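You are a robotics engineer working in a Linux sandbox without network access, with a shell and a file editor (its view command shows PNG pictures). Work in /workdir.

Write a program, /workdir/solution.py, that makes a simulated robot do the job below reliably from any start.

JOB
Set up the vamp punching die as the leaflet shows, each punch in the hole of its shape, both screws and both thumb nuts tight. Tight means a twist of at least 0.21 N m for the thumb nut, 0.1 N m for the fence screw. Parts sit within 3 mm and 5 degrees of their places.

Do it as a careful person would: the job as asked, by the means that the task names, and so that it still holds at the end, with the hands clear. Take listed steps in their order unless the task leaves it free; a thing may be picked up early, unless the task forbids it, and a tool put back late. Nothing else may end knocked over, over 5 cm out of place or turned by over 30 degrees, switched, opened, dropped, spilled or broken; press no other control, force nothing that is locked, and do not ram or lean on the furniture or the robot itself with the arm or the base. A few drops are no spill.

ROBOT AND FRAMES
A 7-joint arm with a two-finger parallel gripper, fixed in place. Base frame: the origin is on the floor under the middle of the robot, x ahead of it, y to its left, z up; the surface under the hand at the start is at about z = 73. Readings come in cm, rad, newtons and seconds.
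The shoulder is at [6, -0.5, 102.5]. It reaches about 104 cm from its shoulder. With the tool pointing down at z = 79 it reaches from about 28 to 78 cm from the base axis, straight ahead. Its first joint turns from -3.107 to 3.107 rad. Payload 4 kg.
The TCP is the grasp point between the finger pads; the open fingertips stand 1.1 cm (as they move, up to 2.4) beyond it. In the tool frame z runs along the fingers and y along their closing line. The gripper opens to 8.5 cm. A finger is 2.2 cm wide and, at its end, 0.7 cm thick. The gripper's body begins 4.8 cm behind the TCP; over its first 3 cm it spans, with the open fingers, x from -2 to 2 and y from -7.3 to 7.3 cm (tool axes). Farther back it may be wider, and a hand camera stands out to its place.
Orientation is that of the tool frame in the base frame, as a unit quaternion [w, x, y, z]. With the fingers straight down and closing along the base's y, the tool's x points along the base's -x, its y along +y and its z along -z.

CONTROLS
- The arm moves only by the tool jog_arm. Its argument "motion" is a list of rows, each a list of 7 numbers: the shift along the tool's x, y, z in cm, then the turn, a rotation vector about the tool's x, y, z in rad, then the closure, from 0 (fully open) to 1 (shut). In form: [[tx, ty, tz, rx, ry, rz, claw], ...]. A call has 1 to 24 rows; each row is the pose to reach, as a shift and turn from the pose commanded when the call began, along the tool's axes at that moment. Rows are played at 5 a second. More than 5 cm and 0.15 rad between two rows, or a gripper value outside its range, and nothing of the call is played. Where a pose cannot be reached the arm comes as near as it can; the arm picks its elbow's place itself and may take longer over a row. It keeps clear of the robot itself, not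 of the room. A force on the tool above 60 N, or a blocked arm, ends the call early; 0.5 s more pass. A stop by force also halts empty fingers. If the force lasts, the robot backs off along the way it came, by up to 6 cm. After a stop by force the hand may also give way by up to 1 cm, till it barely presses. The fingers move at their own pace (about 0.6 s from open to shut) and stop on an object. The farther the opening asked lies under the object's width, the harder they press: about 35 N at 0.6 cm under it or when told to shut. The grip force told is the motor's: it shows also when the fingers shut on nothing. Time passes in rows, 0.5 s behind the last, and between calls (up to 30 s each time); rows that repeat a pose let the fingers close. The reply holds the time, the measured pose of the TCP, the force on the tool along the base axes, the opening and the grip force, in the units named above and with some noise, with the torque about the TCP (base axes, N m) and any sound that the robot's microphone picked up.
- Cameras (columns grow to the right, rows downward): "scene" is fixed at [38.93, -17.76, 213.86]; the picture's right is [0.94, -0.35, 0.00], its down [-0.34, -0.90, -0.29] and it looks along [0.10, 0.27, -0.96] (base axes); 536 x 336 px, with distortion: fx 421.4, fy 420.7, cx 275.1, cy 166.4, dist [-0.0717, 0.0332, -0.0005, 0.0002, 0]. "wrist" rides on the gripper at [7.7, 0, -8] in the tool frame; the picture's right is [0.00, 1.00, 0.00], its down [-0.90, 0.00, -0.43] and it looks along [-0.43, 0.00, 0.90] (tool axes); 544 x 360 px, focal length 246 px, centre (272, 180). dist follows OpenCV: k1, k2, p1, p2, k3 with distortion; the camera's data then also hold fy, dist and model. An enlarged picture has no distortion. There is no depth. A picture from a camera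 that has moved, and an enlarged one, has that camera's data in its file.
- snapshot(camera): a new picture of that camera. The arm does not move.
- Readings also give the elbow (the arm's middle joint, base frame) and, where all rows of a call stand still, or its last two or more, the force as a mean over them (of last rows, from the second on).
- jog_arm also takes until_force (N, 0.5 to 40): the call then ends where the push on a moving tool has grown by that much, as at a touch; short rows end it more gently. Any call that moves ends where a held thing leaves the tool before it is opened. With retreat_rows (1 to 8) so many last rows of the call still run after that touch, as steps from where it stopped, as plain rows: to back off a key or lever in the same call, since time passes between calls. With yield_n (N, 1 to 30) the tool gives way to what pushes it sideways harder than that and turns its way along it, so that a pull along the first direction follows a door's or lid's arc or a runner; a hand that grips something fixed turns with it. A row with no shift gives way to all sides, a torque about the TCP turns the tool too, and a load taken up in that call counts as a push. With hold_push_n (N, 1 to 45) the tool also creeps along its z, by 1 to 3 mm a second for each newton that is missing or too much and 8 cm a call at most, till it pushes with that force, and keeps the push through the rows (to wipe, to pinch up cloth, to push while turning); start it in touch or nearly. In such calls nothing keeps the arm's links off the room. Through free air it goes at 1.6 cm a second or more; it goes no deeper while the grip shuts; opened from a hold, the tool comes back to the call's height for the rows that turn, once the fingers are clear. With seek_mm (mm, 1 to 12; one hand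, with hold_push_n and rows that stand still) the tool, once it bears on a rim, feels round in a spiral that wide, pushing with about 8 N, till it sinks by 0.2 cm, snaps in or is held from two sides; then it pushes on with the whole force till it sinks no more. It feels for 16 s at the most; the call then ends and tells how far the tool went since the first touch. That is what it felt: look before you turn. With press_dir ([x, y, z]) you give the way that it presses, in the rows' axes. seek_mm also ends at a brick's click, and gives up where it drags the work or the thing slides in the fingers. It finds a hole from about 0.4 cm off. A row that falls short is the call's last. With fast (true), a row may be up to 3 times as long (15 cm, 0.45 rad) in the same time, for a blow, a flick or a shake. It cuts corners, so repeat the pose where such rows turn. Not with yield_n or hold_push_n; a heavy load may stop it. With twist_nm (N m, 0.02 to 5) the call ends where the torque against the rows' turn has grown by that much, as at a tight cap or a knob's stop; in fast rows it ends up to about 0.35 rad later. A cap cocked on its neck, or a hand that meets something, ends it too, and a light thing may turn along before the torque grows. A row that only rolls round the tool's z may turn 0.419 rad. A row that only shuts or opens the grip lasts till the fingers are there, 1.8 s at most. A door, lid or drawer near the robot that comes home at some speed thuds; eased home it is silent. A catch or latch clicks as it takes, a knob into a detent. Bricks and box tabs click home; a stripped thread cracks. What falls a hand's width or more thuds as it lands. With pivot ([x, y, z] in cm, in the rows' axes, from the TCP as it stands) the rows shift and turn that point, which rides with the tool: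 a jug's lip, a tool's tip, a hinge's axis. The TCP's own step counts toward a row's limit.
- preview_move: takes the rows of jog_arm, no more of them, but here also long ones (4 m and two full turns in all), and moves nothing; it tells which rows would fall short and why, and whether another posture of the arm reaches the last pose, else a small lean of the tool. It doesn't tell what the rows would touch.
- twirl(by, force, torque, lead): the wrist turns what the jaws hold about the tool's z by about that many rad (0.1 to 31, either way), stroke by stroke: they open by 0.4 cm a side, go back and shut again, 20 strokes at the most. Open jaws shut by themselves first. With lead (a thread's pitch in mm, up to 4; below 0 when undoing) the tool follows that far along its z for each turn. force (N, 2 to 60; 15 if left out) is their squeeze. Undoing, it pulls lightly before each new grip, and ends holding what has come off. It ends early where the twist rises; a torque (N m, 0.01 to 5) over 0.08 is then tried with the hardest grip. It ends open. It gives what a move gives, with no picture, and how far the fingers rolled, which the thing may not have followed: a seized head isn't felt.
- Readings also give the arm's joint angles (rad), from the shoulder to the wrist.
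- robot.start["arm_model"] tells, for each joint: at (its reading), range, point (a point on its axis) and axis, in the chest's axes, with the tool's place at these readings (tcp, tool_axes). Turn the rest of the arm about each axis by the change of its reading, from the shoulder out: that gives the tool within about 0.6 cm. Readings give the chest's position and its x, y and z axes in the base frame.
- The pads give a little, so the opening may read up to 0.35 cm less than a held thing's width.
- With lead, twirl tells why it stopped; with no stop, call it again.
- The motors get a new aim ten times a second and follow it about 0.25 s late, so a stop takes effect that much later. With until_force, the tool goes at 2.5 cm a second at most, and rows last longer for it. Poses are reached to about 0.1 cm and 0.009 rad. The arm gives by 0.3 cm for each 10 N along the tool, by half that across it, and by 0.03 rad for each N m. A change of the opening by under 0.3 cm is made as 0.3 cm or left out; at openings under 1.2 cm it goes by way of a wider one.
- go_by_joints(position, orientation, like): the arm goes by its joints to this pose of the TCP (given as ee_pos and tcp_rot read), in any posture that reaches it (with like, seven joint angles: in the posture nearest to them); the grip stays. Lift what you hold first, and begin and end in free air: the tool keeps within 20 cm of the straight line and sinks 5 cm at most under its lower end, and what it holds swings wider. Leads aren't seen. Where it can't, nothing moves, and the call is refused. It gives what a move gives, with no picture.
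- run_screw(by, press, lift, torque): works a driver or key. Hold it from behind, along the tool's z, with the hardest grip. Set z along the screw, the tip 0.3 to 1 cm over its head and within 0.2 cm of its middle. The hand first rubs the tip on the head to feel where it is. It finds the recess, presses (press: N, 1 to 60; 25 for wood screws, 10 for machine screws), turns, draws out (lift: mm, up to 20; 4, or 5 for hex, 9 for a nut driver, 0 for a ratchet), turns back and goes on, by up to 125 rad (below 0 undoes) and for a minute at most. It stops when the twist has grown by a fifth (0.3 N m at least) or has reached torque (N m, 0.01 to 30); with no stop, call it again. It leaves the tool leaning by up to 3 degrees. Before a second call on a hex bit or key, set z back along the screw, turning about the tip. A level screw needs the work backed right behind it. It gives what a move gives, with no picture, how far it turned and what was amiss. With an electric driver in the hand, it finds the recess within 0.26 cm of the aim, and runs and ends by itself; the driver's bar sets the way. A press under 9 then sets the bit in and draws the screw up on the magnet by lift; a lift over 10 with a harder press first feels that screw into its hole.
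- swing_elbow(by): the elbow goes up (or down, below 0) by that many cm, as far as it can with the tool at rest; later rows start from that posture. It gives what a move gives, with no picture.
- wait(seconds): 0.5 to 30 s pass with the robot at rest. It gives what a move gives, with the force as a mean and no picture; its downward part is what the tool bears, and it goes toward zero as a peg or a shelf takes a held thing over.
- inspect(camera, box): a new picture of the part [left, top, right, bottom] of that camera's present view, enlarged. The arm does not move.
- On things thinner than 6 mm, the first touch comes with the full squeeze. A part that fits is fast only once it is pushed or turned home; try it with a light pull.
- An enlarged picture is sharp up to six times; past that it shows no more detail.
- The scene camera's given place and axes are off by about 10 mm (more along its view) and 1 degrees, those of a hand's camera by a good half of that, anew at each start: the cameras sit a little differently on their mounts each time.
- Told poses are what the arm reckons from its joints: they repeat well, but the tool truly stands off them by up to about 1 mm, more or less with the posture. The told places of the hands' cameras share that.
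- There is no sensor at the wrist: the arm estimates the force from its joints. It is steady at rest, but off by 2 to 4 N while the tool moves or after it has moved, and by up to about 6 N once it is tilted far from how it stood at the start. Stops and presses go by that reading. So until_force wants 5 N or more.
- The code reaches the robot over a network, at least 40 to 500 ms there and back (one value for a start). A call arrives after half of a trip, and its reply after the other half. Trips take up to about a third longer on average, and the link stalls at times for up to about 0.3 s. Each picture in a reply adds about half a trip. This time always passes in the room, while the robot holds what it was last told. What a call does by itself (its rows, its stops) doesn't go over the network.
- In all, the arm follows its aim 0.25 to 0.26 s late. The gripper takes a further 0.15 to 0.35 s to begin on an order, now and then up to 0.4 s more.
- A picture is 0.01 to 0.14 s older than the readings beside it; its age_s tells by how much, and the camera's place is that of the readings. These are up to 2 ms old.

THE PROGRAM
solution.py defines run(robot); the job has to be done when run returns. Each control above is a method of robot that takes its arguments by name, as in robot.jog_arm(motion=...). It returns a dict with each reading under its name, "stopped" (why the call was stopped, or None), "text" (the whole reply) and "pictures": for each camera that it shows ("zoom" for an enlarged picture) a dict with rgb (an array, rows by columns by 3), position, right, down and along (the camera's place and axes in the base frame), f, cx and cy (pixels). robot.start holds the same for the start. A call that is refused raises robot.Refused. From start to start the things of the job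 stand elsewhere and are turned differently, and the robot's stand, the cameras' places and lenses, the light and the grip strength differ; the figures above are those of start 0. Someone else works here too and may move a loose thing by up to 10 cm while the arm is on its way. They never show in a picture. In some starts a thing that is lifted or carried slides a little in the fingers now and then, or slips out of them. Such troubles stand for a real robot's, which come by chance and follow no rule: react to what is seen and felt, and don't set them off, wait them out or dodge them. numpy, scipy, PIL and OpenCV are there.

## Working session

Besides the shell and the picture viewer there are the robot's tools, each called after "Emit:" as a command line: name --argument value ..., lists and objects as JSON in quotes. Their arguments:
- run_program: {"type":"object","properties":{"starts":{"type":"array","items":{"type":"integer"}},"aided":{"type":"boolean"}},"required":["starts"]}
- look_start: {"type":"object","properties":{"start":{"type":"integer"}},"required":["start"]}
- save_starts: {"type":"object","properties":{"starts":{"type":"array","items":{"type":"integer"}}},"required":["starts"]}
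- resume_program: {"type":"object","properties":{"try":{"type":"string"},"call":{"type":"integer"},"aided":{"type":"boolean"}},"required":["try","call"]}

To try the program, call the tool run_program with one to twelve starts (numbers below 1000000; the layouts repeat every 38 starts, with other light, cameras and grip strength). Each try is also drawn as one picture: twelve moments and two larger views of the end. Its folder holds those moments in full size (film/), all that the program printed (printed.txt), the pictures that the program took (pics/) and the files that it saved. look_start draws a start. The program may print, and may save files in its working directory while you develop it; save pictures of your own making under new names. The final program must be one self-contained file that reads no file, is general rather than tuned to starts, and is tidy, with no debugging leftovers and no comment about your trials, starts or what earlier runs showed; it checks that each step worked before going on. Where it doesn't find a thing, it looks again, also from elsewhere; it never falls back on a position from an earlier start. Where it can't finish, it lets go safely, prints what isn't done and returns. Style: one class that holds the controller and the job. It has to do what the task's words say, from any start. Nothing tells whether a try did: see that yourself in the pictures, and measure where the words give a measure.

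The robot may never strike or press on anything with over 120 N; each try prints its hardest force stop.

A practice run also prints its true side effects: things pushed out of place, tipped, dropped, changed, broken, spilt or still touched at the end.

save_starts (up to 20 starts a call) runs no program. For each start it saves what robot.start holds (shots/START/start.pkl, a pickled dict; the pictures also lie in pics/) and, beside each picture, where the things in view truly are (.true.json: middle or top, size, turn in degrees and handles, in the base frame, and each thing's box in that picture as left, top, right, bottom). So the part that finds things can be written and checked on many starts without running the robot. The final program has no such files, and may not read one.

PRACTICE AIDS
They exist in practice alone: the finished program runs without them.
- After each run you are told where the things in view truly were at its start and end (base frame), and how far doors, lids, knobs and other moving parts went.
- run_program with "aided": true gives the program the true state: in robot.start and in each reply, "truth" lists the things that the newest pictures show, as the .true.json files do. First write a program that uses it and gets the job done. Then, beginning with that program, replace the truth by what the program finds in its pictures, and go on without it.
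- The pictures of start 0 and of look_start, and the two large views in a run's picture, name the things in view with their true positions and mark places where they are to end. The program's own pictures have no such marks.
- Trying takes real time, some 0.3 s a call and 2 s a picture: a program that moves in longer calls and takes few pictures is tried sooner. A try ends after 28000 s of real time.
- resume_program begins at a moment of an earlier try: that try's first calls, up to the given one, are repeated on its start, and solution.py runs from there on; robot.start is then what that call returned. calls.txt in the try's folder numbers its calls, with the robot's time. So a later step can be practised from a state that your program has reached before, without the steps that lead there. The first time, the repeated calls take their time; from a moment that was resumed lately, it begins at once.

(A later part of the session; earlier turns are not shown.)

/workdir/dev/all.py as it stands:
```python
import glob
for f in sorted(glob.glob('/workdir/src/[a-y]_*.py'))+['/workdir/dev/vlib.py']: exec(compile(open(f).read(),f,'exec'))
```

```bash
cd /workdir; sed -n 1,320p src/e_class.py
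```

```text
# ---------------------------------------------------------------- the job

class Setback(Exception):
    """A move did not work out."""


class DieSetter:
    """Finds the die and its parts with the hand's camera and puts them together.

    A thing is a record of its sort and its place, whether it is trusted to be there and whether it is seated.
    """

    def __init__(self, robot):
        self.robot = robot
        self.read(robot.start)
        self.goal = self.here
        self.claw = 1 - min(self.opening / FULL_OPENING, 1)
        self.lens = robot.start['pictures']['wrist']
        self.told_mount = inv(self.here) @ self.told_eye(self.lens)
        self.correction = np.eye(4)
        self.board = self.base = self.backdrop = self.room = self.held = None
        self.steps = [Record(sort=sort, seat=seat, thing=None, tries=0, turned=0, tight=False)
                      for sort, seat in LEAFLET_STEPS]
        self.things = []
        self.surveys = 0
        self.outdated = True

    # ------------------------------------------------------------ moving

    def read(self, reply):
        self.here = pose(reply['ee_pos'], Rotation.from_quat(np.roll(reply['tcp_rot'], -1)).as_rotvec())
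        self.joints = np.array(reply['joint angles'])
        self.opening = reply['grip_width']
        return reply

    def set_opening(self, opening):
        self.claw = float(np.clip(1 - opening / FULL_OPENING, 0, 1))
        self.read(self.robot.jog_arm(motion=[[0] * 6 + [self.claw]]))

    def play(self, poses, **guards):
        """Takes the tool through the poses. Returns why it stopped early, or None."""
        stopped = None
        while poses and not stopped:
            back, rows = inv(self.goal), []
            for place in poses[:24]:
                step = back @ place
                if rows and norm(turn_of(step)) > 1.5:
                    break
                rows.append([*step[:3, 3], *turn_of(step), self.claw])
            reply = self.read(self.robot.jog_arm(motion=rows, **guards))
            stopped = reply['stopped'] or ('a pose is out of reach' if 'out of reach' in reply['text'] else None)
            self.goal, poses = self.here if stopped else poses[len(rows) - 1], poses[len(rows):]
        if self.held and stopped:
            self.set_opening(0)
        if self.held and self.opening < 0.3:
            lost, self.held = self.held.thing, None
            self.forget(lost)
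            raise Setback(f'the {lost.sort.name} has slipped out')
        return stopped

    def move(self, poses):
        """Goes through free air and comes to rest."""
        stopped = self.play(poses + poses[-1:] * 2)
        if stopped:
            raise Setback(stopped)
        self.goal = between(self.goal, self.here, 0.5)

    def lack(self, tool):
        """How much higher than this pose the hand and what it holds have to be for free travel."""
        if self.room is None:
            return 0
        points = np.concatenate(hand_points(1, 6))
        if self.held:
            points = np.r_[points, carry(self.held.pose, self.held.thing.sort.body.points)]
        return sunk(self.room.near, carry(tool, points)) + 1.2

    def route(self, target):
        """Poses along a way that clears everything: up, over and down to the target. None if there is none."""
        start, step = self.goal, 2.5 if self.held else 4.5
        ends = raised(start, self.lack(start)), target
        for _ in range(20):
            way = swing(*ends, self.joints, step)
            lacking = max(map(self.lack, way))
            if lacking < 0.3:
                up = line(start, ends[0], step) + [ends[0]] if ends[0] is not start else []
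                down = [ends[1]] + line(ends[1], target, step) if ends[1] is not target else []
                return up + way + down
            level = min(end[2, 3] for end in ends) + lacking + 0.5
            ends = [raised(end, level - end[2, 3]) for end in ends]
        return None

    def travel(self, target):
        """Goes to the target, or as low over it as is safe."""
        if abs(self.joints[2]) > 0.6:
            self.read(self.robot.swing_elbow(by=30))
        target = raised(target, self.lack(target))
        way = self.route(target)
        if way is None or self.lack(target) > 1:
            raise Setback('the way is not free')
        self.move(way)

    def take_posture(self, target):
        """Goes to a pose in free air with the elbow straight up."""
        with suppress(self.robot.Refused):
            self.read(self.robot.go_by_joints(
                position=target[:3, 3].tolist(), like=joints_for(target).tolist(),
                orientation=np.roll(Rotation.from_matrix(target[:3, :3]).as_quat(), 1).tolist()))
            self.goal = self.here
        self.travel(target)

    @staticmethod
    def backed_off(tool, distance):
        """The pose moved as nearly upward as the fingers can slide along what is between them."""
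        return nudged(tool, unit(Z - tool[2, 1] * tool[:3, 1]) * distance)

    def lower(self, tool, slowly, force):
        """Brings the tool down to this pose, the last cm slowly, or till it meets the force. Returns the way left."""
        above, near = self.backed_off(tool, max(slowly, 2.5)), self.backed_off(tool, slowly)
        way = line(self.goal, above, 2) + line(above, near, 1) if self.goal[2, 3] > above[2, 3] + 0.3 else []
        self.play(way + line((way or [self.goal])[-1], tool, 0.24) + [tool] * 2, until_force=force)
        return self.here[2, 3] - tool[2, 3]

    def press(self, poses, force, **guards):
        """Takes the tool through the poses while it pushes straight down."""
        self.play(poses, hold_push_n=force, press_dir=(-self.goal[2, :3]).tolist(), **guards)
        self.goal = self.here

    def withdraw(self):
        self.move(line(self.goal, self.backed_off(self.goal, 2.5), 0.9))

    # ------------------------------------------------------------ looking

    @staticmethod
    def told_eye(picture):
        return np.r_[np.c_[picture['right'], picture['down'], picture['along'], picture['position']], [[0, 0, 0, 1]]]

    @property
    def mount(self):
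        return self.told_mount @ self.correction

    def photo(self, points, margin):
        """A picture of the hand's camera that is enlarged to these points and a margin (cm) round them."""
        lens = self.lens
        size = np.array(lens['rgb'].shape[1::-1])
        seen = carry(inv(self.here @ self.mount), points)
        pixels = project(Record(f=lens['f'], centre=(lens['cx'], lens['cy'])), seen)
        span = np.ptp(pixels, axis=0) + 2 * margin * lens['f'] / seen[:, 2].mean()
        half = size / 2 * np.clip((span / size).max(), 1 / 6, 0.99)
        middle = np.clip((pixels.min(0) + pixels.max(0)) / 2, half, size - half)
        reply = self.robot.inspect(camera='wrist', box=np.r_[middle - half, middle + half].tolist())
        picture = reply['pictures']['zoom']
        told = self.told_eye(picture)
        return Record(rgb=picture['rgb'], f=picture['f'], centre=np.array([picture['cx'], picture['cy']]) - 0.5,
                      scale=picture['f'] / seen[:, 2].mean(), told=told, eye=told @ self.correction,
                      opening=self.opening, blockers=[(fingers(self.opening), inv(self.mount))])

    def viewpoint(self, point, yaw, distance, lean=(0, 0, 0)):
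        """A pose from which the camera sees the point above the fingers, looking down but for the lean."""
        sight = carry(self.mount, unit(np.array([0, -0.24, 1])) * distance)
        options = []
        for extra in deg(np.arange(-40, 51, 5)):
            tool = pose(point, outward(point, -90) * extra) @ pose(turn=lean) @ hand(yaw, deg(12)) @ pose(-sight)
            options.append((-abs(extra) - 2 * strain(tool) - 0.1 * max(0, self.lack(tool)), tool))
        return best_of(options)[1]

    def look_round(self, middle, distance, turn, subjects):
        """Two pictures of each subject (its points): from left and right of the middle, or as turned (degrees)."""
        axis, views = outward(middle, turn), []
        for lean in sorted((-22, 22), key=lambda lean: lean * np.cross(axis, self.here[:3, 3] - middle)[2]):
            self.travel(self.viewpoint(middle, bearing(middle), distance, axis * deg(lean)))
            views.append([self.photo(points, 1.6) for points in subjects])
        return list(zip(*views))

    def look_at_die(self, turn, height=3, *subjects):
        """Two pictures of the whole die and two of each subject on it."""
        place = self.base.place
        return self.look_round(carry(place, Z * height), 25, turn, [carry(place, BASE.body.points), *subjects])

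    def calibrate_on_fingers(self):
        """Finds where the camera really sits on the hand, from how it sees the finger pads."""
        views = []
        for opening in (7, 1.2):
            self.set_opening(opening)
            view = self.photo(carry(self.here @ PAD_FRAME, pads(self.opening).points), 1.1)
            views.append(changed(view, eye=np.eye(4), blockers=[]))
        for reach, step in ((2.6, 0.16), (0.7, 0.06)):
            shifts, place = grid_of(step, 0.6 * reach, 0.6 * reach, reach), inv(self.mount) @ PAD_FRAME
            score = sum(slide([view], pads(view.opening), [place], [shifts], 0.6 * step) for view in views)
            place = nudged(place, shifts[score.argmax()])
            figures, (support, _) = align(
                [(view, pads(view.opening), lambda figures: pose(figures[:3], figures[3:]) @ place) for view in views],
                [0.3] * 3 + [0.01] * 3, (0.2, 0.2, 0.15, 0.1, 0.1, 0.05, 0.05))
            self.correction = inv(self.told_mount) @ PAD_FRAME @ inv(pose(figures[:3], figures[3:]) @ place)
        return support.min()

    def calibrate_on_die(self, views, place):
        """Turns the camera about the finger pads till its views of the base agree. Returns their support and its place.

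        Each view may be off by a little, as the arm is not quite where it reckons.
        """
        pivot = pose(inv(self.mount)[:3, 3])

        def corrected(figures):
            return self.correction @ pivot @ pose(turn=figures[:3]) @ inv(pivot)

        def moved(figures):
            return nudged(place, figures[3:6], Z * figures[6])

        def seen_from(i):
            return lambda figures: (pose((*figures[7 + 2 * i:9 + 2 * i], 0))
                                    @ inv(views[i].told @ corrected(figures)) @ moved(figures))

        figures, (support, _) = align([(view, BASE.body, seen_from(i)) for i, view in enumerate(views)],
                                      [0.005] * 3 + [1, 1, 1, 0.05] + [0.03] * 2 * len(views),
                                      (0.2, 0.2, 0.15, 0.1, 0.1, 0.05, 0.05))
        self.correction = corrected(figures)
        return support.min(), moved(figures)

    def seek_die(self, heading):
        """Looks for the die's base in this direction and calibrates the camera on it. Returns its place."""
        middle = carry(pose(SHOULDER * (1, 1, 0), Z * heading), [53, 0, 73.5])
        self.take_posture(self.viewpoint(middle, heading, 46))
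        on_fingers = self.calibrate_on_fingers()
        area = pose(middle, Z * heading) @ pose((-24, -42, 0.4))
        views = [self.photo(carry(area, [(4, side, 0), (44, side + 44, 0)]), 0) for side in (0, 40)]
        place, views = find_base(views, area, (48, 84))[1], []
        for yaw, lean in deg([(-80, 0), (0, -18), (80, 0), (20, 28)]):
            self.travel(self.viewpoint(carry(place, Z * 3), yaw_of(place[:, 1]) + yaw, 28, place[:3, 0] * lean))
            views.append(self.photo(carry(place, BASE.body.points), 1.5))
            place = best_pose(views, BASE.body, [place], grid_of(0.2, 1.4, 1.4, 1.4), 0.15)
            place = refine(views, BASE.body, place, (1, 1, 1, 0, 0, 0.05), (0.4, 0.3, 0.2))[1]
        on_die, place = self.calibrate_on_die(views, place)
        self.note('calib', on_fingers, on_die, self.correction[:3, 3], turn_of(self.correction), place[:3, 3], turn_of(place))
        if min(on_fingers, on_die) < 0.3:
            raise Setback('the die is not there')
        return place

    def find_die(self):
        """Finds the die's base, and with it the board."""
        for heading in bearing(self.here[:3, 3]) + deg([0, -30, 30, -15, 15, -55]):
            with suppress(Setback):
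                self.board = self.seek_die(heading)
                self.base = Record(sort=BASE, place=self.board, seated=True, trusted=True)
                self.backdrop, self.things = (BACKDROP, self.board), [self.base]
                self.chart()
                return
        raise Setback('the die is not to be found')

    def find_leaflet(self):
        """Finds the leaflet's stand. Till then the hand keeps away from all that is behind the board's rail."""
        board = self.board
        places = [board @ pose((0, 21, -0.9), Z * turn) @ pose(turn=X * deg(60)) for turn in deg(np.arange(-24, 25, 2))]
        shifts = grid_of(0.7, 21, 7, 0) @ board[:3, :3].T
        for lean in deg([38, 25]):
            self.travel(self.viewpoint(carry(board, (0, 25, 8)), yaw_of(board[:, 1]), 46, board[:3, 0] * lean))
            views = [self.photo(carry(places[12], LEAFLET.points), 12)]
            support, place = refine(views, LEAFLET, best_pose(views, LEAFLET, places, shifts, 0.5),
                                    (1, 1, 0.3, 0.03, 0.03, 0.05), (1.5, 1, 0.7, 0.5))
            self.note('leaflet', support, self.where(place))
            if support > 0.5:
                self.backdrop = STAND, place
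                self.chart()
                return

    def bodies(self, but=None):
        return [(thing.sort.bulk, thing.place) for thing in self.things if thing.trusted and thing is not but]

    def chart(self, but=None):
        """Maps the heights of all that is known."""
        bodies = [(thing.sort.bulk, thing.place) for thing in self.things if thing is not but]
        self.room = surroundings(relief(self.board[:3, 3], [(BOARD, self.board), self.backdrop] + bodies))

    def footing(self, but=None):
        """The map of what a loose part may rest on."""
        return widened(relief(self.board[:3, 3], [(BOARD, self.board)] + self.bodies(but)), -0.1)

    def follow_die(self, views):
        """Corrects the place of the base, which is loose on the board, and of all that is on it."""
        old = self.base.place
        support, place = track(amid(views, self.bodies(self.base)), BASE, old)
        if support < BASE.sure:
            place = find_base(views, old @ pose((-25, -20, 0)), (50, 40))[1]
            support, place = track(views, BASE, nudged(place, Z * (old - place)[2, 3]))
        self.note('die', round(support, 2), self.where(place, True))
        if support < BASE.sure:
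            self.outdated = True
            raise Setback('the die is not where it was')
        for thing in self.things:
            if (abs(carry(inv(old) @ thing.place, thing.sort.body.middle)[:2]) < (10.2, 5)).all():
                thing.place = place @ inv(old) @ thing.place
        fence, screws = self.steps[0], [step for step in self.steps if step.sort is SCREW]
        if self.is_seated(fence) and not any(step.tight for step in screws):
            support, fence.thing.place = track(amid(views, self.bodies(fence.thing)), FENCE, fence.thing.place)
            self.note('fence', round(support, 2), self.where(fence.thing.place))
            if not any(step.turned for step in screws):
                fence.thing.seated = support > FENCE.sure and self.sits(fence.thing, fence, leeway=1.7)

    def survey(self, wanted):
        """Looks over the whole board from three sides, each time from other places, and finds what is on it."""
        columns = (-28, 0, 28) if self.surveys % 3 < 2 else (-42, -14, 14, 42)
        way = (-1) ** self.surveys
        self.surveys += 1
        views = []
        for column, (forward, sideways), row in product(columns, ((14, -19), (-15, 0), (14, 19)), (7, -15.5)):
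            tile = self.board @ pose((column, row, 1))
            lean = tile[:3, :3] @ deg([way * forward + 0.6 * (row + 5), sideways - 0.4 * column, 0])
            self.travel(self.viewpoint(tile[:3, 3], yaw_of(tile[:, 1]), 37, lean))
            views.append(self.photo(carry(tile, np.c_[diamond(1) * (24, 17.5), np.zeros(4)]), 0.4))
        if self.surveys > 1:
            views += [view for turn in (45, 135) for view in self.look_at_die(turn)[0]]
            self.follow_die(views)
        self.find_things(views, wanted)

    def find_things(self, views, wanted):
        """Finds anew all that is not yet seated. Parts of the wanted sort are sought in their seats, too."""
        self.things = [thing for thing in self.things if thing.seated]
        area, extent = self.board @ pose((-54, -27, 0)), (108, 46)
        edges_at = lru_cache(lambda height: plan_edges(views, area @ pose(Z * height), extent, 0.3))
```

```bash
cd /workdir; sed -n 320,620p src/e_class.py; cat src/z_run.py
```

```text
        edges_at = lru_cache(lambda height: plan_edges(views, area @ pose(Z * height), extent, 0.3))
        for sort in FLAT_SORTS + SMALL_SORTS:
            count = sort.count - sum(thing.sort is sort for thing in self.things)
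            if not count:
                continue
            seen = amid(views, self.bodies() + [self.backdrop] + [(FLOOR, self.board)] * (sort is SCREW))
            if sort.colour:
                fits = find_small(seen, sort, count, area, extent, self.footing())
            else:
                fits = find_flat(seen, edges_at, sort, self.footing())
            if sort is wanted:
                seats = [self.seat(step) for step in self.steps if step.sort is sort and not self.is_seated(step)]
                fits = distinct(sort, fits + [find_seated(seen, sort, seat) for seat in seats])
            self.note('found', sort.name, np.array([support for support, _ in fits]))
            spare = 2 * (sum(support > sort.sure for support, _ in fits) < count)
            for support, place in fits[:count + spare]:
                gaps = [norm(carry(thing.place, thing.sort.body.middle) - carry(place, sort.body.middle))
                        for thing in self.things]
                if support > 0.75 * sort.sure and min(gaps) > 0.9:
                    trusted = count > 0 and support > sort.sure
                    self.things.append(Record(sort=sort, place=place, seated=False, trusted=trusted))
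                    count -= 1
        self.outdated = False
        self.chart()

    def examine(self, thing):
        """Looks closely at a thing from two sides, or from four, and corrects its place. Forgets it if it is gone."""
        sort, views = thing.sort, []
        self.chart()
        for turn in (0, 90):
            middle, points = carry(thing.place, sort.body.middle), carry(thing.place, sort.body.points)
            on_die = carry(inv(self.base.place), middle)
            if (abs(on_die[:2]) < (11, 6)).all():
                wide, close = self.look_at_die(turn, on_die[2], points)
                self.follow_die(wide)
            else:
                close, = self.look_round(middle, 20 if sort.colour else 25, turn, [points])
            views += close
            seen, ground = amid(views, self.bodies(thing)), self.footing(thing)
            support, place = locate(seen, sort, thing.place, ground)
            self.note('examine', sort.name, round(support, 2), self.where(place), 'was', self.where(thing.place))
            if support > sort.sure + 0.03 * (not turn):
                thing.place, thing.trusted = settled(seen, sort, place, ground), True
                return
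            if support < 0.4 * sort.sure:
                break
        self.forget(thing)
        raise Setback(f'the {sort.name} is not where it was')

    def forget(self, thing):
        """Gives up a place at which a thing is not; if it surely was there, all loose things have to be found anew."""
        self.things = [other for other in self.things if other is not thing]
        self.outdated |= thing.trusted
        thing.seated = False

    # ------------------------------------------------------------ handling

    def pick(self, thing, grip):
        """Takes a thing up, after a last look from right above."""
        sort = thing.sort
        tool = tool_for(grip, sort, thing.place, self.room)
        self.claw = 1 - max(grip.opening, 4) / FULL_OPENING
        self.travel(raised(tool, 4.5))
        views = amid([self.photo(carry(thing.place, sort.body.points), 1.2)], self.bodies(thing))
        support, place = refine(views, sort.body, thing.place, (0.1, 0.1, 0, 0, 0, 0.03), (0.15, 0.1, 0.08))
        self.note('last look', round(support, 2), (place - thing.place)[:3, 3], 'tool', self.where(tool), self.joints)
        if support < 0.6 * sort.sure:
            raise Setback(f'the {sort.name} has moved')
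        tool = place @ inv(thing.place) @ tool
        self.set_opening(grip.opening)
        short = self.lower(tool, 0.8, 7)
        if short > 0.35:
            raise Setback(f'the fingers meet something over the {sort.name}')
        if self.goal is not tool:
            self.move([nudged(self.goal, Z * 0.12)])
        missed = (inv(self.here) @ tool)[:3, 3] * (1, 0, 1)
        self.set_opening(0)
        self.note('gripped', round(short, 2), self.opening, round(grip.width, 2), missed)
        if not -0.4 - sort.give < self.opening - grip.width < 0.3:
            self.set_opening(grip.opening)
            self.withdraw()
            raise Setback(f'the fingers did not close on the {sort.name}')
        self.held = Record(thing=thing, grip=grip, pose=nudged(inv(grip.pose), missed), origin=thing.place,
                           down=-tool[2, :3])
        self.withdraw()

    def has_slid(self):
        """Looks how the part sits in the fingers now. Returns whether that has changed."""
        held, expected = self.held, self.held.pose
        view = changed(self.photo(carry(self.here @ expected, held.thing.sort.body.points), 1.3), eye=self.mount)
        pinch = Z * (tip_reach(held.grip.width) - 0.75)
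        held.pose = find_in_hand(view, held.thing.sort, expected, pinch, [held.down, -self.here[2, :3]])
        self.note('in hand', (held.pose - expected)[:3, 3], turn_of(held.pose @ inv(expected)), self.opening)
        return held.pose is not expected

    def put(self, place, seating):
        """Brings the held part to the place, feeling for the way in if that is its seat, and lets it go."""
        held, sort = self.held, self.held.thing.sort
        place = tool_for(held.grip, sort, place, self.room) @ inv(held.grip.pose)
        self.travel(raised(place @ inv(held.pose), 3))
        if self.has_slid():
            if seating and hand_costs(place @ inv(held.pose), held.grip, self.room, 0.2)[0] == np.inf:
                raise Setback(f'the {sort.name} has slid in the fingers')
            self.travel(raised(place @ inv(held.pose), 3))
        tool = place @ inv(held.pose)
        way_in = sunk(self.room.roomy, carry(place, sort.body.points))
        short = self.lower(tool, way_in + 0.6, 12 if seating else 6)
        self.note('put', round(short, 2), self.where(tool), self.joints)
        if seating and short > 0.4:
            self.press([self.goal] * 3, 10, seek_mm=5)
            self.note('sought', (self.here - tool)[:3, 3])
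            if self.here[2, 3] - tool[2, 3] > 0.4:
                raise Setback(f'the {sort.name} does not go into its seat')
        held.thing.place = nudged(place, -Z * sort.drop * seating)
        self.release()

    def release(self):
        self.set_opening(self.held.grip.opening)
        self.held = None
        self.withdraw()

    def set_aside(self):
        """Puts what the hand holds down on a free spot."""
        held, sort = self.held, self.held.thing.sort
        self.withdraw()
        places = [stop.place for stop in resting_places(sort, held.origin, self.room.wide)] + [held.origin]
        self.put(next(place for place in places if tool_for(held.grip, sort, place, self.room) is not None), False)

    def shift(self, thing, seat):
        """Takes a thing to its seat, or else to where it can be gripped better. Returns whether it could."""
        self.chart(but=thing)
        for gap in (0.35, 0.17):
            grip, place = choose_grip(thing.sort, thing.place, seat, self.room, gap)
            if grip:
                self.note('plan', thing.sort.name, grip.costs, grip.width, gap, 'seat' if place is seat else self.where(place))
                self.pick(thing, grip)
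                self.put(place, place is seat)
                return True
        return False

    def drag(self, thing):
        """Presses the shut fingers on a part and draws it to where there is room for them. Returns whether it could."""
        tool, shift = choose_drag(thing.sort, thing.place, self.room)
        if tool is None:
            return False
        self.note('drag', self.where(tool), shift @ self.board[:3, :3])
        self.claw = 1
        self.travel(raised(tool, 3))
        self.lower(nudged(tool, -0.4 * Z), 1.2, 5)
        self.press([self.goal] * 3 + line(self.goal, nudged(self.goal, shift), 0.25), 8)
        self.withdraw()
        thing.place = nudged(thing.place, shift)
        return True

    def clear_neighbour(self, thing):
        """Takes the nearest loose part away from a thing. Returns whether it could."""
        def distance(other):
            ends = [carry(one.place, one.sort.body.points[::4]) for one in (thing, other)]
            return norm(ends[0][:, None] - ends[1], axis=2).min()

        loose = [other for other in self.things if not other.seated and other.sort.name in PART_NAMES]
        for other in sorted(loose, key=distance):
            if other is not thing and distance(other) < 6:
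                self.note('neighbour', other.sort.name)
                self.examine(other)
                if self.shift(other, None):
                    self.examine(other)
                    return True
        return False

    def recover(self):
        """Frees the hand after a setback and looks whether the die has been pushed."""
        if self.held:
            self.set_aside()
        if not self.outdated:
            self.chart()
            self.follow_die(self.look_at_die(0)[0])

    # ------------------------------------------------------------ the leaflet's steps

    @staticmethod
    def is_seated(step):
        return bool(step.thing and step.thing.seated)

    def open_steps(self):
        """The steps that are not done, the next one first. A pair of screws or nuts is turned down by turns."""
        def order(step):
            return PART_NAMES.index(step.sort.name), self.is_seated(step), step.turned

        return sorted((step for step in self.steps if not self.is_seated(step) or step.sort.thread and not step.tight),
                      key=order)

    def seat(self, step):
        """Where the step's part has to go: on the base, or for a screw into the fence's hole."""
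        seat = self.base.place @ step.seat
        if step.sort is SCREW:
            holes = carry(self.steps[0].thing.place, [X * 4.5, X * -4.5]) - seat[:3, 3]
            seat = nudged(seat, min(holes, key=norm) * (1, 1, 0))
        return seat

    def sits(self, thing, step, leeway=1.0):
        """Whether the thing is in the step's seat, or screwed down from there."""
        seat = self.seat(step)
        if step.sort.thread:
            seat = nudged(seat, Z * min(0, thing.place[2, 3] - seat[2, 3]))
        gap, angle = likeness(step.sort, thing.place, seat)
        return gap < leeway * step.sort.play[0] and angle < leeway * deg(step.sort.play[1])

    def candidate(self, step):
        """The loose thing to go on with; the board is surveyed if none is known."""
        def loose():
            return [thing for thing in self.things if thing.sort is step.sort and not thing.seated]

        if self.outdated or not loose():
            self.survey(step.sort)
        if not loose():
            step.tries += 2
            raise Setback(f'no {step.sort.name} is to be found')
        return min(loose(), key=lambda thing: (not thing.trusted, norm((thing.place - self.seat(step))[:3, 3])))

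    def install(self, step):
        """Brings a part one move nearer to the step's seat, or sees that it is there."""
        sort, thing = step.sort, self.candidate(step)
        self.examine(thing)
        seat = self.seat(step)
        if self.sits(thing, step):
            step.thing, thing.seated = thing, True
            self.note('SEATED', sort.name, self.where(thing.place))
            if not (sort is FENCE or sort.thread):
                thing.place = seat
        elif not (self.shift(thing, nudged(seat, Z * sort.drop)) or self.drag(thing) or self.clear_neighbour(thing)):
            raise Setback(f'the {sort.name} cannot be gripped')

    def tighten(self, step):
        """Turns a screw or nut down with the fingers for a while. It is tight once it is down and takes the torque."""
        thing, sort, thread = step.thing, step.sort, step.sort.thread
        self.chart(but=thing)
        seat, width = self.base.place @ step.seat, np.ptp(sort.outline[:, 0])
        head = carry(thing.place, Z * sort.grip[0])
        aside = (head - seat[:3, 3]) * (1, 1, 0)
        point, yaw = head - aside + Z * (0.1 + tip_reach(width)), bearing(head)
        if norm(aside) > 0.1:
            # The fingers close along the way the head is off, which sets it straight.
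            yaw += wrap(2 * (yaw_of(aside) - yaw) + np.pi) / 2
        tool = pose(point) @ hand(yaw)
        self.claw = 1 - (width + 0.8 + 2 * norm(aside)) / FULL_OPENING
        self.travel(raised(tool, 3))
        if self.lower(tool, 0.8, 7) > 0.2:
            raise Setback(f'the fingers meet something over the {sort.name}')
        step.turned += 1
        reply = self.read(self.robot.twirl(by=20, force=15, lead=thread.lead, torque=thread.torque))
        self.note('twirl', reply['stopped'], reply['fingers rolled'], (self.here - tool)[:3, 3], aside)
        self.goal, self.claw = self.here, 1 - self.opening / FULL_OPENING
        thing.place = nudged(seat, Z * (thing.place[2, 3] - seat[2, 3] + self.here[2, 3] - tool[2, 3]))
        self.withdraw()
        self.examine(thing)
        thing.seated = self.sits(thing, step)
        down = thing.place[2, 3] < seat[2, 3] - thread.length + 0.22
        step.tight = thing.seated and down and 'torque asked' in (reply['stopped'] or '')

    def assemble(self):
        """Does the leaflet's steps in their order, trying again after each setback."""
        trouble = None
        while self.open_steps():
            step = self.open_steps()[0]
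            step.tries += 1
            if step.tries > (22 if step.sort.thread else 15):
                raise Setback(trouble or f'the {step.sort.name} does not get into its place')
            try:
                if trouble:
                    self.recover()
                step, trouble = self.open_steps()[0], None
                (self.tighten if self.is_seated(step) else self.install)(step)
            except (Setback, self.robot.Refused) as setback:
                trouble = str(setback)
                self.note('SETBACK', trouble)

    def let_go(self):
        """Puts down what the hand may still hold and takes the hand up, clear of everything."""
        with suppress(Setback, self.robot.Refused):
            if self.held:
                self.set_aside()
        with suppress(Setback, self.robot.Refused):
            if self.held:
                self.lower(nudged(self.goal, Z * (self.board[2, 3] + 2 - self.goal[2, 3])), 3, 6)
                self.release()
            self.travel(raised(self.goal, 6))

    def work(self):
        try:
            self.find_die()
            with suppress(Setback):
                self.find_leaflet()
            self.assemble()
            print('The die is set up; both screws and both thumb nuts are tight.')
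        except (Setback, self.robot.Refused) as setback:
            print(f'Stopped, as {setback}. Not done:', ', '.join(
                f'tightening a {step.sort.name}' if self.is_seated(step) else f'fitting a {step.sort.name}'
                for step in self.open_steps()))
        self.let_go()


def run(robot):
    DieSetter(robot).work()
```

```bash
cd /workdir; cat dev/hooks.py dev/run_main.py dev/t_loc.py; cat dev/vlib.py dev/sub.py; cat /tmp/m1.txt; ps aux | grep mock | head -3
```

```text
# ======== development hooks
import pickle, time
np.set_printoptions(precision=3, suppress=True, linewidth=200)
class Spy:
    def __init__(s, robot): s.r = robot; s.calls = 0; s.time = robot.start['time_s']; s.f = open('calls.log', 'w'); s.truth = robot.start.get('truth')
    def __getattr__(s, name):
        a = getattr(s.r, name)
        if name in ('start', 'Refused'): return a
        def call(**kw):
            s.calls += 1
            try: r = a(**kw)
            except s.r.Refused as e: print(s.calls, name, kw, 'REFUSED', e, file=s.f, flush=True); raise
            s.time = r.get('time_s', s.time)
            if name != 'inspect': print(s.calls, name, len(kw.get('motion', [])), {k: v for k, v in kw.items() if k != 'motion'}, r['text'].replace('\n', ' | ')[:900], file=s.f, flush=True)
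            return r
        return call
class Dev(DieSetter):
    def __init__(s, robot):
        s.log = open('log.txt', 'w'); s.shots = []; s.t0 = time.time()
        if 'wrist' not in robot.start.get('pictures', {}): robot.start['pictures'] = robot.snapshot(camera='wrist')['pictures']
        super().__init__(Spy(robot))
    def note(s, *a): print('[%d t%.0f r%.0f c%.0f]' % (s.robot.calls, s.robot.time, time.time() - s.t0, time.process_time()), *a, file=s.log, flush=True)
    def photo(s, *a, **k):
        v = super().photo(*a, **k); v.n = len(s.shots); s.shots.append(0); print('   v%d' % v.n, file=s.log, end='')
        pickle.dump(vars(v), open('v%03d.pkl' % v.n, 'wb')); return v
    def where(s, place, board=False):
        D = inv(s.board if board else s.base.place) @ place
        return '[%.2f %.2f %.2f t%.0f h%.1f]' % (*D[:3, 3], np.degrees(np.arccos(np.clip(D[2, 2], -1, 1))), np.degrees(np.arctan2(D[1, 0], D[0, 0])))
    def save(s, name):
        st = {k: getattr(s, k) for k in ('board', 'correction', 'told_mount', 'goal', 'claw', 'surveys', 'outdated', 'backdrop', 'lens')}
        st['things'] = [{**vars(t), 'sort': t.sort.name} for t in s.things]
        st['steps'] = [dict(tries=p.tries, turned=p.turned, tight=p.tight, thing=next((i for i, t in enumerate(s.things) if t is p.thing), None)) for p in s.steps]
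        pickle.dump(st, open('state_%s.pkl' % name, 'wb')); s.note('STATE', name, 'call', s.robot.calls)
    def load(s, path):
        st = pickle.load(open(path, 'rb')); kinds = {k.name: k for k in FLAT_SORTS + SMALL_SORTS + (BASE,)}
        st['things'] = [Record(**{**t, 'sort': kinds[t['sort']]}) for t in st['things']]
        for p, q in zip(s.steps, st.pop('steps')): vars(p).update(q); p.thing = None if q['thing'] is None else st['things'][q['thing']]
        vars(s).update(st); s.base = s.things[0]; s.chart()
import traceback
class Run(Dev):
    def install(s, step):
        super().install(step)
        if s.is_seated(step): s.save('i%d' % [i for i, p in enumerate(s.steps) if p is step][0])
    def tighten(s, step):
        super().tighten(step); s.note('TIGHT' if step.tight else 'turned', s.where(step.thing.place)); s.save('t%d' % s.robot.calls)
        if step.turned > 5 and not step.tight: step.tries = 99
    def survey(s, wanted):
        if s.surveys >= 10: raise RuntimeError('too many surveys')
        super().survey(wanted)
    def find_things(s, views, wanted):
        super().find_things(views, wanted); s.note([t.sort.name[:5] + '?' * (not t.trusted) + s.where(t.place) for t in s.things if t.sort is wanted or not t.trusted]); s.save('s%d' % s.surveys)
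    def assemble(s):
        while True:
            try: return super().assemble()
            except Setback as e:
                step = s.open_steps()[0]; s.note('GIVEUP', step.sort.name, e); print('GIVEUP', step.sort.name, e)
                if not step.sort.colour or step.sort is SPRING: raise
                s.steps = [p for p in s.steps if p is not step]
                if s.held: s.set_aside()
def run(robot):
    s = Run(robot)
    try: s.work()
    except Exception: s.note(traceback.format_exc()); print('stopped early')
exec(open('/workdir/dev/all.py').read())
import re
ims=[]
for st in (4,11,10,7,19,2):
    run=f'021_start{st}'; k=0
    for l in open(f'/workdir/runs/{run}/log.txt'):
        m=re.search(r'examine screw (\[.*?\]) \[(-?4\.\d+) (-[34]\.\d+) ',l)
        if m and k<3:
            k+=1; s=state(run,'1'); V=amid([loadv(run,int(x)) for x in re.findall(r'v(\d+)',l.split('[')[0])[-2:]],s.bodies()); t=time.time()
            seat=s.frame@pose((np.sign(float(m[2]))*4.5,-3.7,1.43)); g=s.footing(); q,p=locate(V,SCREW,seat,g); p2=settled(V,SCREW,p,g)
            print(st,m[1],m[2],m[3],'->','%.2f'%q,wh(s,p),wh(s,p2),np.round(likeness(SCREW,p2,seat),2),'%.1fs'%(time.time()-t))
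            if st in(4,11,7): ims+=[tile(v,[(SCREW.body,p2)],p2,SCREW,260,r=1.6) for v in V]
mont(ims,6,'/workdir/m0.png',None)
bad=0
for run,ns,T in pickle.load(open('/workdir/dev/nuts.pkl','rb')):
    s=state(run); s.things=[t for t in s.things if t.sort is not NUT and not t.sort.colour and t.sort in(BASE,RACK)]; V=[loadv(run,n) for n in ns]
    q,p=locate(V,NUT,T,s.footing()); z=carry(inv(s.frame),carry(p,NUT.spot))[2]
    print('%.2f%s'%(z,'U' if p[2,2]>0 else 'i'),end=' ')
import sys,pickle,time,glob
sys.path.insert(0,'/workdir/dev')
from frames import dieframe,things
from mont import mont
import numpy as np
np.set_printoptions(precision=3,suppress=True,linewidth=170)
def draw(view,items,scale=1,crop=None):
    im=cv2.resize(np.ascontiguousarray(view.rgb[:,:,::-1]),None,fx=scale,fy=scale,interpolation=cv2.INTER_CUBIC)
    for body,place,bl,*c in items:
        _,px,n,_=contour(changed(view,blockers=bl),body,place)
        for p in px: cv2.circle(im,tuple(int(x) for x in np.round(((p+0.5)*scale-0.5)*16)),12,c[0] if c else (255,0,255),-1,cv2.LINE_AA,4)
    return im
def fit_dims(make,sight,x0,spread,reaches,verbose=False):
    """sight: list of (view, key, place(x), blockers); make(x,key)->shape. joint GN over x (dims and poses)."""
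    x=np.array(x0,float); spread=np.array(spread,float); ims=[tones(s[0]) for s in sight]
    for reach in reaches:
        rows=[]; sup=[]; cache={}
        def mk(k,key):
            if (k,key) not in cache:
                y=x.copy()
                if k>=0: y[k]+=1e-5
                cache[k,key]=make(y,key)
            return cache[k,key]
        for im,(v,key,place,bl,idx) in zip(ims,sight):
            b=mk(-1,key); T=place(x); pts,px,n,_=contour(changed(v,blockers=bl),b,T)
            if len(pts)<4: sup.append(0); continue
            look={tuple(p):i for i,p in enumerate(b.points)}; ii=np.array([look[tuple(p)] for p in pts])
            span=max(2,reach*v.f/norm(carry(T,b.middle))); off,cl=nearest_edges(im,px,n,span)
            J=np.zeros((len(pts),len(x)))
            for k in idx:
                y=x.copy(); y[k]+=1e-5; bb=mk(k,key) if k<make.n else b
                if len(bb.points)!=len(b.points): bb=b
                J[:,k]=((project(v,carry(place(y),bb.points[ii]))-px)*n).sum(1)/1e-5*spread[k]
            rows.append((J,off,cl,np.full(len(pts),span))); sup.append((cl*np.exp(-(off/span)**2)).mean())
        J,off,cl,span=(np.concatenate(c) for c in zip(*rows)); st=np.zeros(len(x))
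        for _ in range(4):
            w=cl/span**2/(1+(3*(off-J@st)/span)**2)
            st=np.linalg.solve(J.T*w@J+np.eye(len(x)),J.T*w@off-(x-x0)/spread)
        x=x+st*spread
    return x,np.array(sup)
def loadv(run,n):
    v=Record(**pickle.load(open(f'/workdir/runs/{run}/v{n:03d}.pkl','rb')))
    if not hasattr(v,'scale'):
        ray=v.eye[:3,:3]@np.r_[(np.array([272,180])-v.centre)/v.f,1]; v.scale=v.f/((75-v.eye[2,3])/ray[2])
    return v
def show(run,ns,out='/workdir/m0.png',cols=3,size=None):
    ims=[]
    for n in ns:
        im=np.ascontiguousarray(loadv(run,n).rgb[:,:,::-1]); cv2.putText(im,str(n),(5,20),0,0.7,(255,0,255),2); ims.append(im)
    mont(ims,cols,out,size)
STARTS=(0,2,4,9,10,11,13,14,16,19)
def loads(st,r='019'):
    run=f'{r}_start{st}'; S=pickle.load(open(f'/workdir/runs/{run}/survey.pkl','rb')); return S,[loadv(run,n) for n in S['views']]
def ortho(V,frame,corner,extent,z,cell,grid=5):
    size=tuple(int(e/cell) for e in extent); acc=np.zeros((size[1],size[0],3),np.float32); cov=np.zeros(size[::-1],np.float32)
    for v in V:
        pl=frame@pose((*corner,z)); m=plan_view(v,open_pixels(v),pl,size,cell); acc+=plan_view(v,v.rgb.astype(np.float32),pl,size,cell)*m[...,None]; cov+=m
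    im=np.ascontiguousarray((acc/np.maximum(cov,1e-3)[...,None]).astype(np.uint8)[::-1,:,::-1])
    if grid:
        for u in np.arange(np.ceil(corner[0]/grid)*grid,corner[0]+extent[0],grid):
            for w in np.arange(np.ceil(corner[1]/grid)*grid,corner[1]+extent[1],grid):
                p=(int(round((u-corner[0])/cell)),size[1]-1-int(round((w-corner[1])/cell))); cv2.drawMarker(im,p,(255,0,255),cv2.MARKER_CROSS,7)
    return im
def strip(V,k,T,r=2.6,n=3,size=200,over=True):
    ims=[]
    for v in cut_outs(V,carry(T,k.body.middle),r)[:n]:
        sc=size/max(v.rgb.shape[:2]); im=draw(v,[(k.body,inv(v.eye)@T,v.blockers)] if over else [],sc)
        c=np.zeros((size,size,3),np.uint8); c[:im.shape[0],:im.shape[1]]=im[:size,:size]; ims.append(c)
    return ims+[np.zeros((size,size,3),np.uint8)]*(n-len(ims))
def offline(S,quiet=False):
    s=DieSetter.__new__(DieSetter); s.board=s.frame=S['frame']; s.steps=[]; s.correction=S['correction']; s.told_mount=S['told_mount']
    s.things=[Record(sort=BASE,place=s.frame,seated=True,trusted=True)]; s.notes=[]; s.backdrop=STAND,s.frame@pose((3,22,-.9))@pose(turn=X*deg(60)); s.seat=s.wanted=None; s.note=(lambda *a: s.notes.append(a)) if quiet else (lambda *a: print(*a)); return s
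def describe(s,t):
    D=inv(s.frame)@t.place; return '%s%s[%.1f,%.1f,%.2f t%.0f]'%(t.sort.name[:5],'?'*(not t.trusted),*D[:3,3],np.degrees(np.arccos(np.clip(D[2,2],-1,1))))
def state(run,name=None):
    fs=sorted(glob.glob(f'/workdir/runs/{run}/state_s*.pkl')); st=pickle.load(open(f'/workdir/runs/{run}/state_{name}.pkl' if name else fs[0],'rb'))
    kinds={k.name:k for k in FLAT_SORTS+SMALL_SORTS+(BASE,)}; st['things']=[Record(**{**t,'sort':kinds[t['sort']]}) for t in st['things']]
    s=DieSetter.__new__(DieSetter); steps=st.pop('steps',None); vars(s).update(st); s.note=print; s.held=None; s.base=s.things[0]
    if 'frame' in st: s.board=st['frame']
    s.frame=s.base.place; s.where=lambda T,b=False: wh(s,T)
    s.steps=[Record(sort=k,seat=p,thing=None,tries=0,turned=0,tight=False) for k,p in LEAFLET_STEPS]
    for p,q in zip(s.steps,steps or []): vars(p).update(q); p.thing=None if q['thing'] is None else s.things[q['thing']]
    return s
def bright(im,g=0.6): return np.ascontiguousarray((255*(im/255)**g).astype(np.uint8))
def lab(im,t): cv2.putText(im,str(t),(5,20),0,0.6,(255,0,255),2); return im
def wh(s,T):
    D=inv(s.frame)@T; return '[%.2f %.2f %.2f t%.0f h%.1f]'%(*D[:3,3],np.degrees(np.arccos(np.clip(D[2,2],-1,1))),np.degrees(np.arctan2(D[1,0],D[0,0])))
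KINDS=lambda: {k.name:k for k in FLAT_SORTS+SMALL_SORTS}
def hands(name=None):
    H=[Record(**h) for f in 'ab' for h in pickle.load(open(f'/workdir/dev/hand_{f}.pkl','rb'))]
    H=[h for h in H if name is None or h.name.startswith(name)]
    for h in H: h.view=changed(loadv(h.run,h.n),eye=h.mount); h.sort=KINDS()[h.name]; h.tag=h.run[9:]+'/%d'%h.n
    return H
def tile(v,items,T,k,size=300,g=0.75,r=None):
    c=project(v,carry(inv(v.eye)@T,k.body.middle)); half=(r or k.body.radius+0.5)*v.f/carry(inv(v.eye)@T,k.body.middle)[2]
    sc=size/2/half; M=np.array([[sc,0,size/2-sc*c[0]],[0,sc,size/2-sc*c[1]]])
    w=changed(v,rgb=bright(cv2.warpAffine(v.rgb,M,(size,size),flags=cv2.INTER_CUBIC),g),f=v.f*sc,centre=(v.centre-c)*sc+size/2)
    return draw(w,[(b,inv(v.eye)@P_,v.blockers,*col) for b,P_,*col in items])
def sub(path,a,b,n=1):
    s=open(path).read(); assert s.count(a)>=1,(path,a); open(path,'w').write(s.replace(a,b) if n==0 else s.replace(a,b,n))
def block(path,start,end,new):
    s=open(path).read(); a=s.index(start); b=s.index(end,a+1) if end else len(s); open(path,'w').write(s[:a]+new+s[b:])
G,V,P,S,A,D,C=('/workdir/src/%s.py'%n for n in 'a_geom b_vision c_1parts c_search d_arm d_plan e_class'.split())
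agent     7925  0.0  0.0   7696  3244 ?        S    10:29   0:00 timeout 1500 python dev/mock.py 9,10,19
agent     8082  0.0  0.0   4320  2660 ?        S    10:31   0:00 grep mock
```

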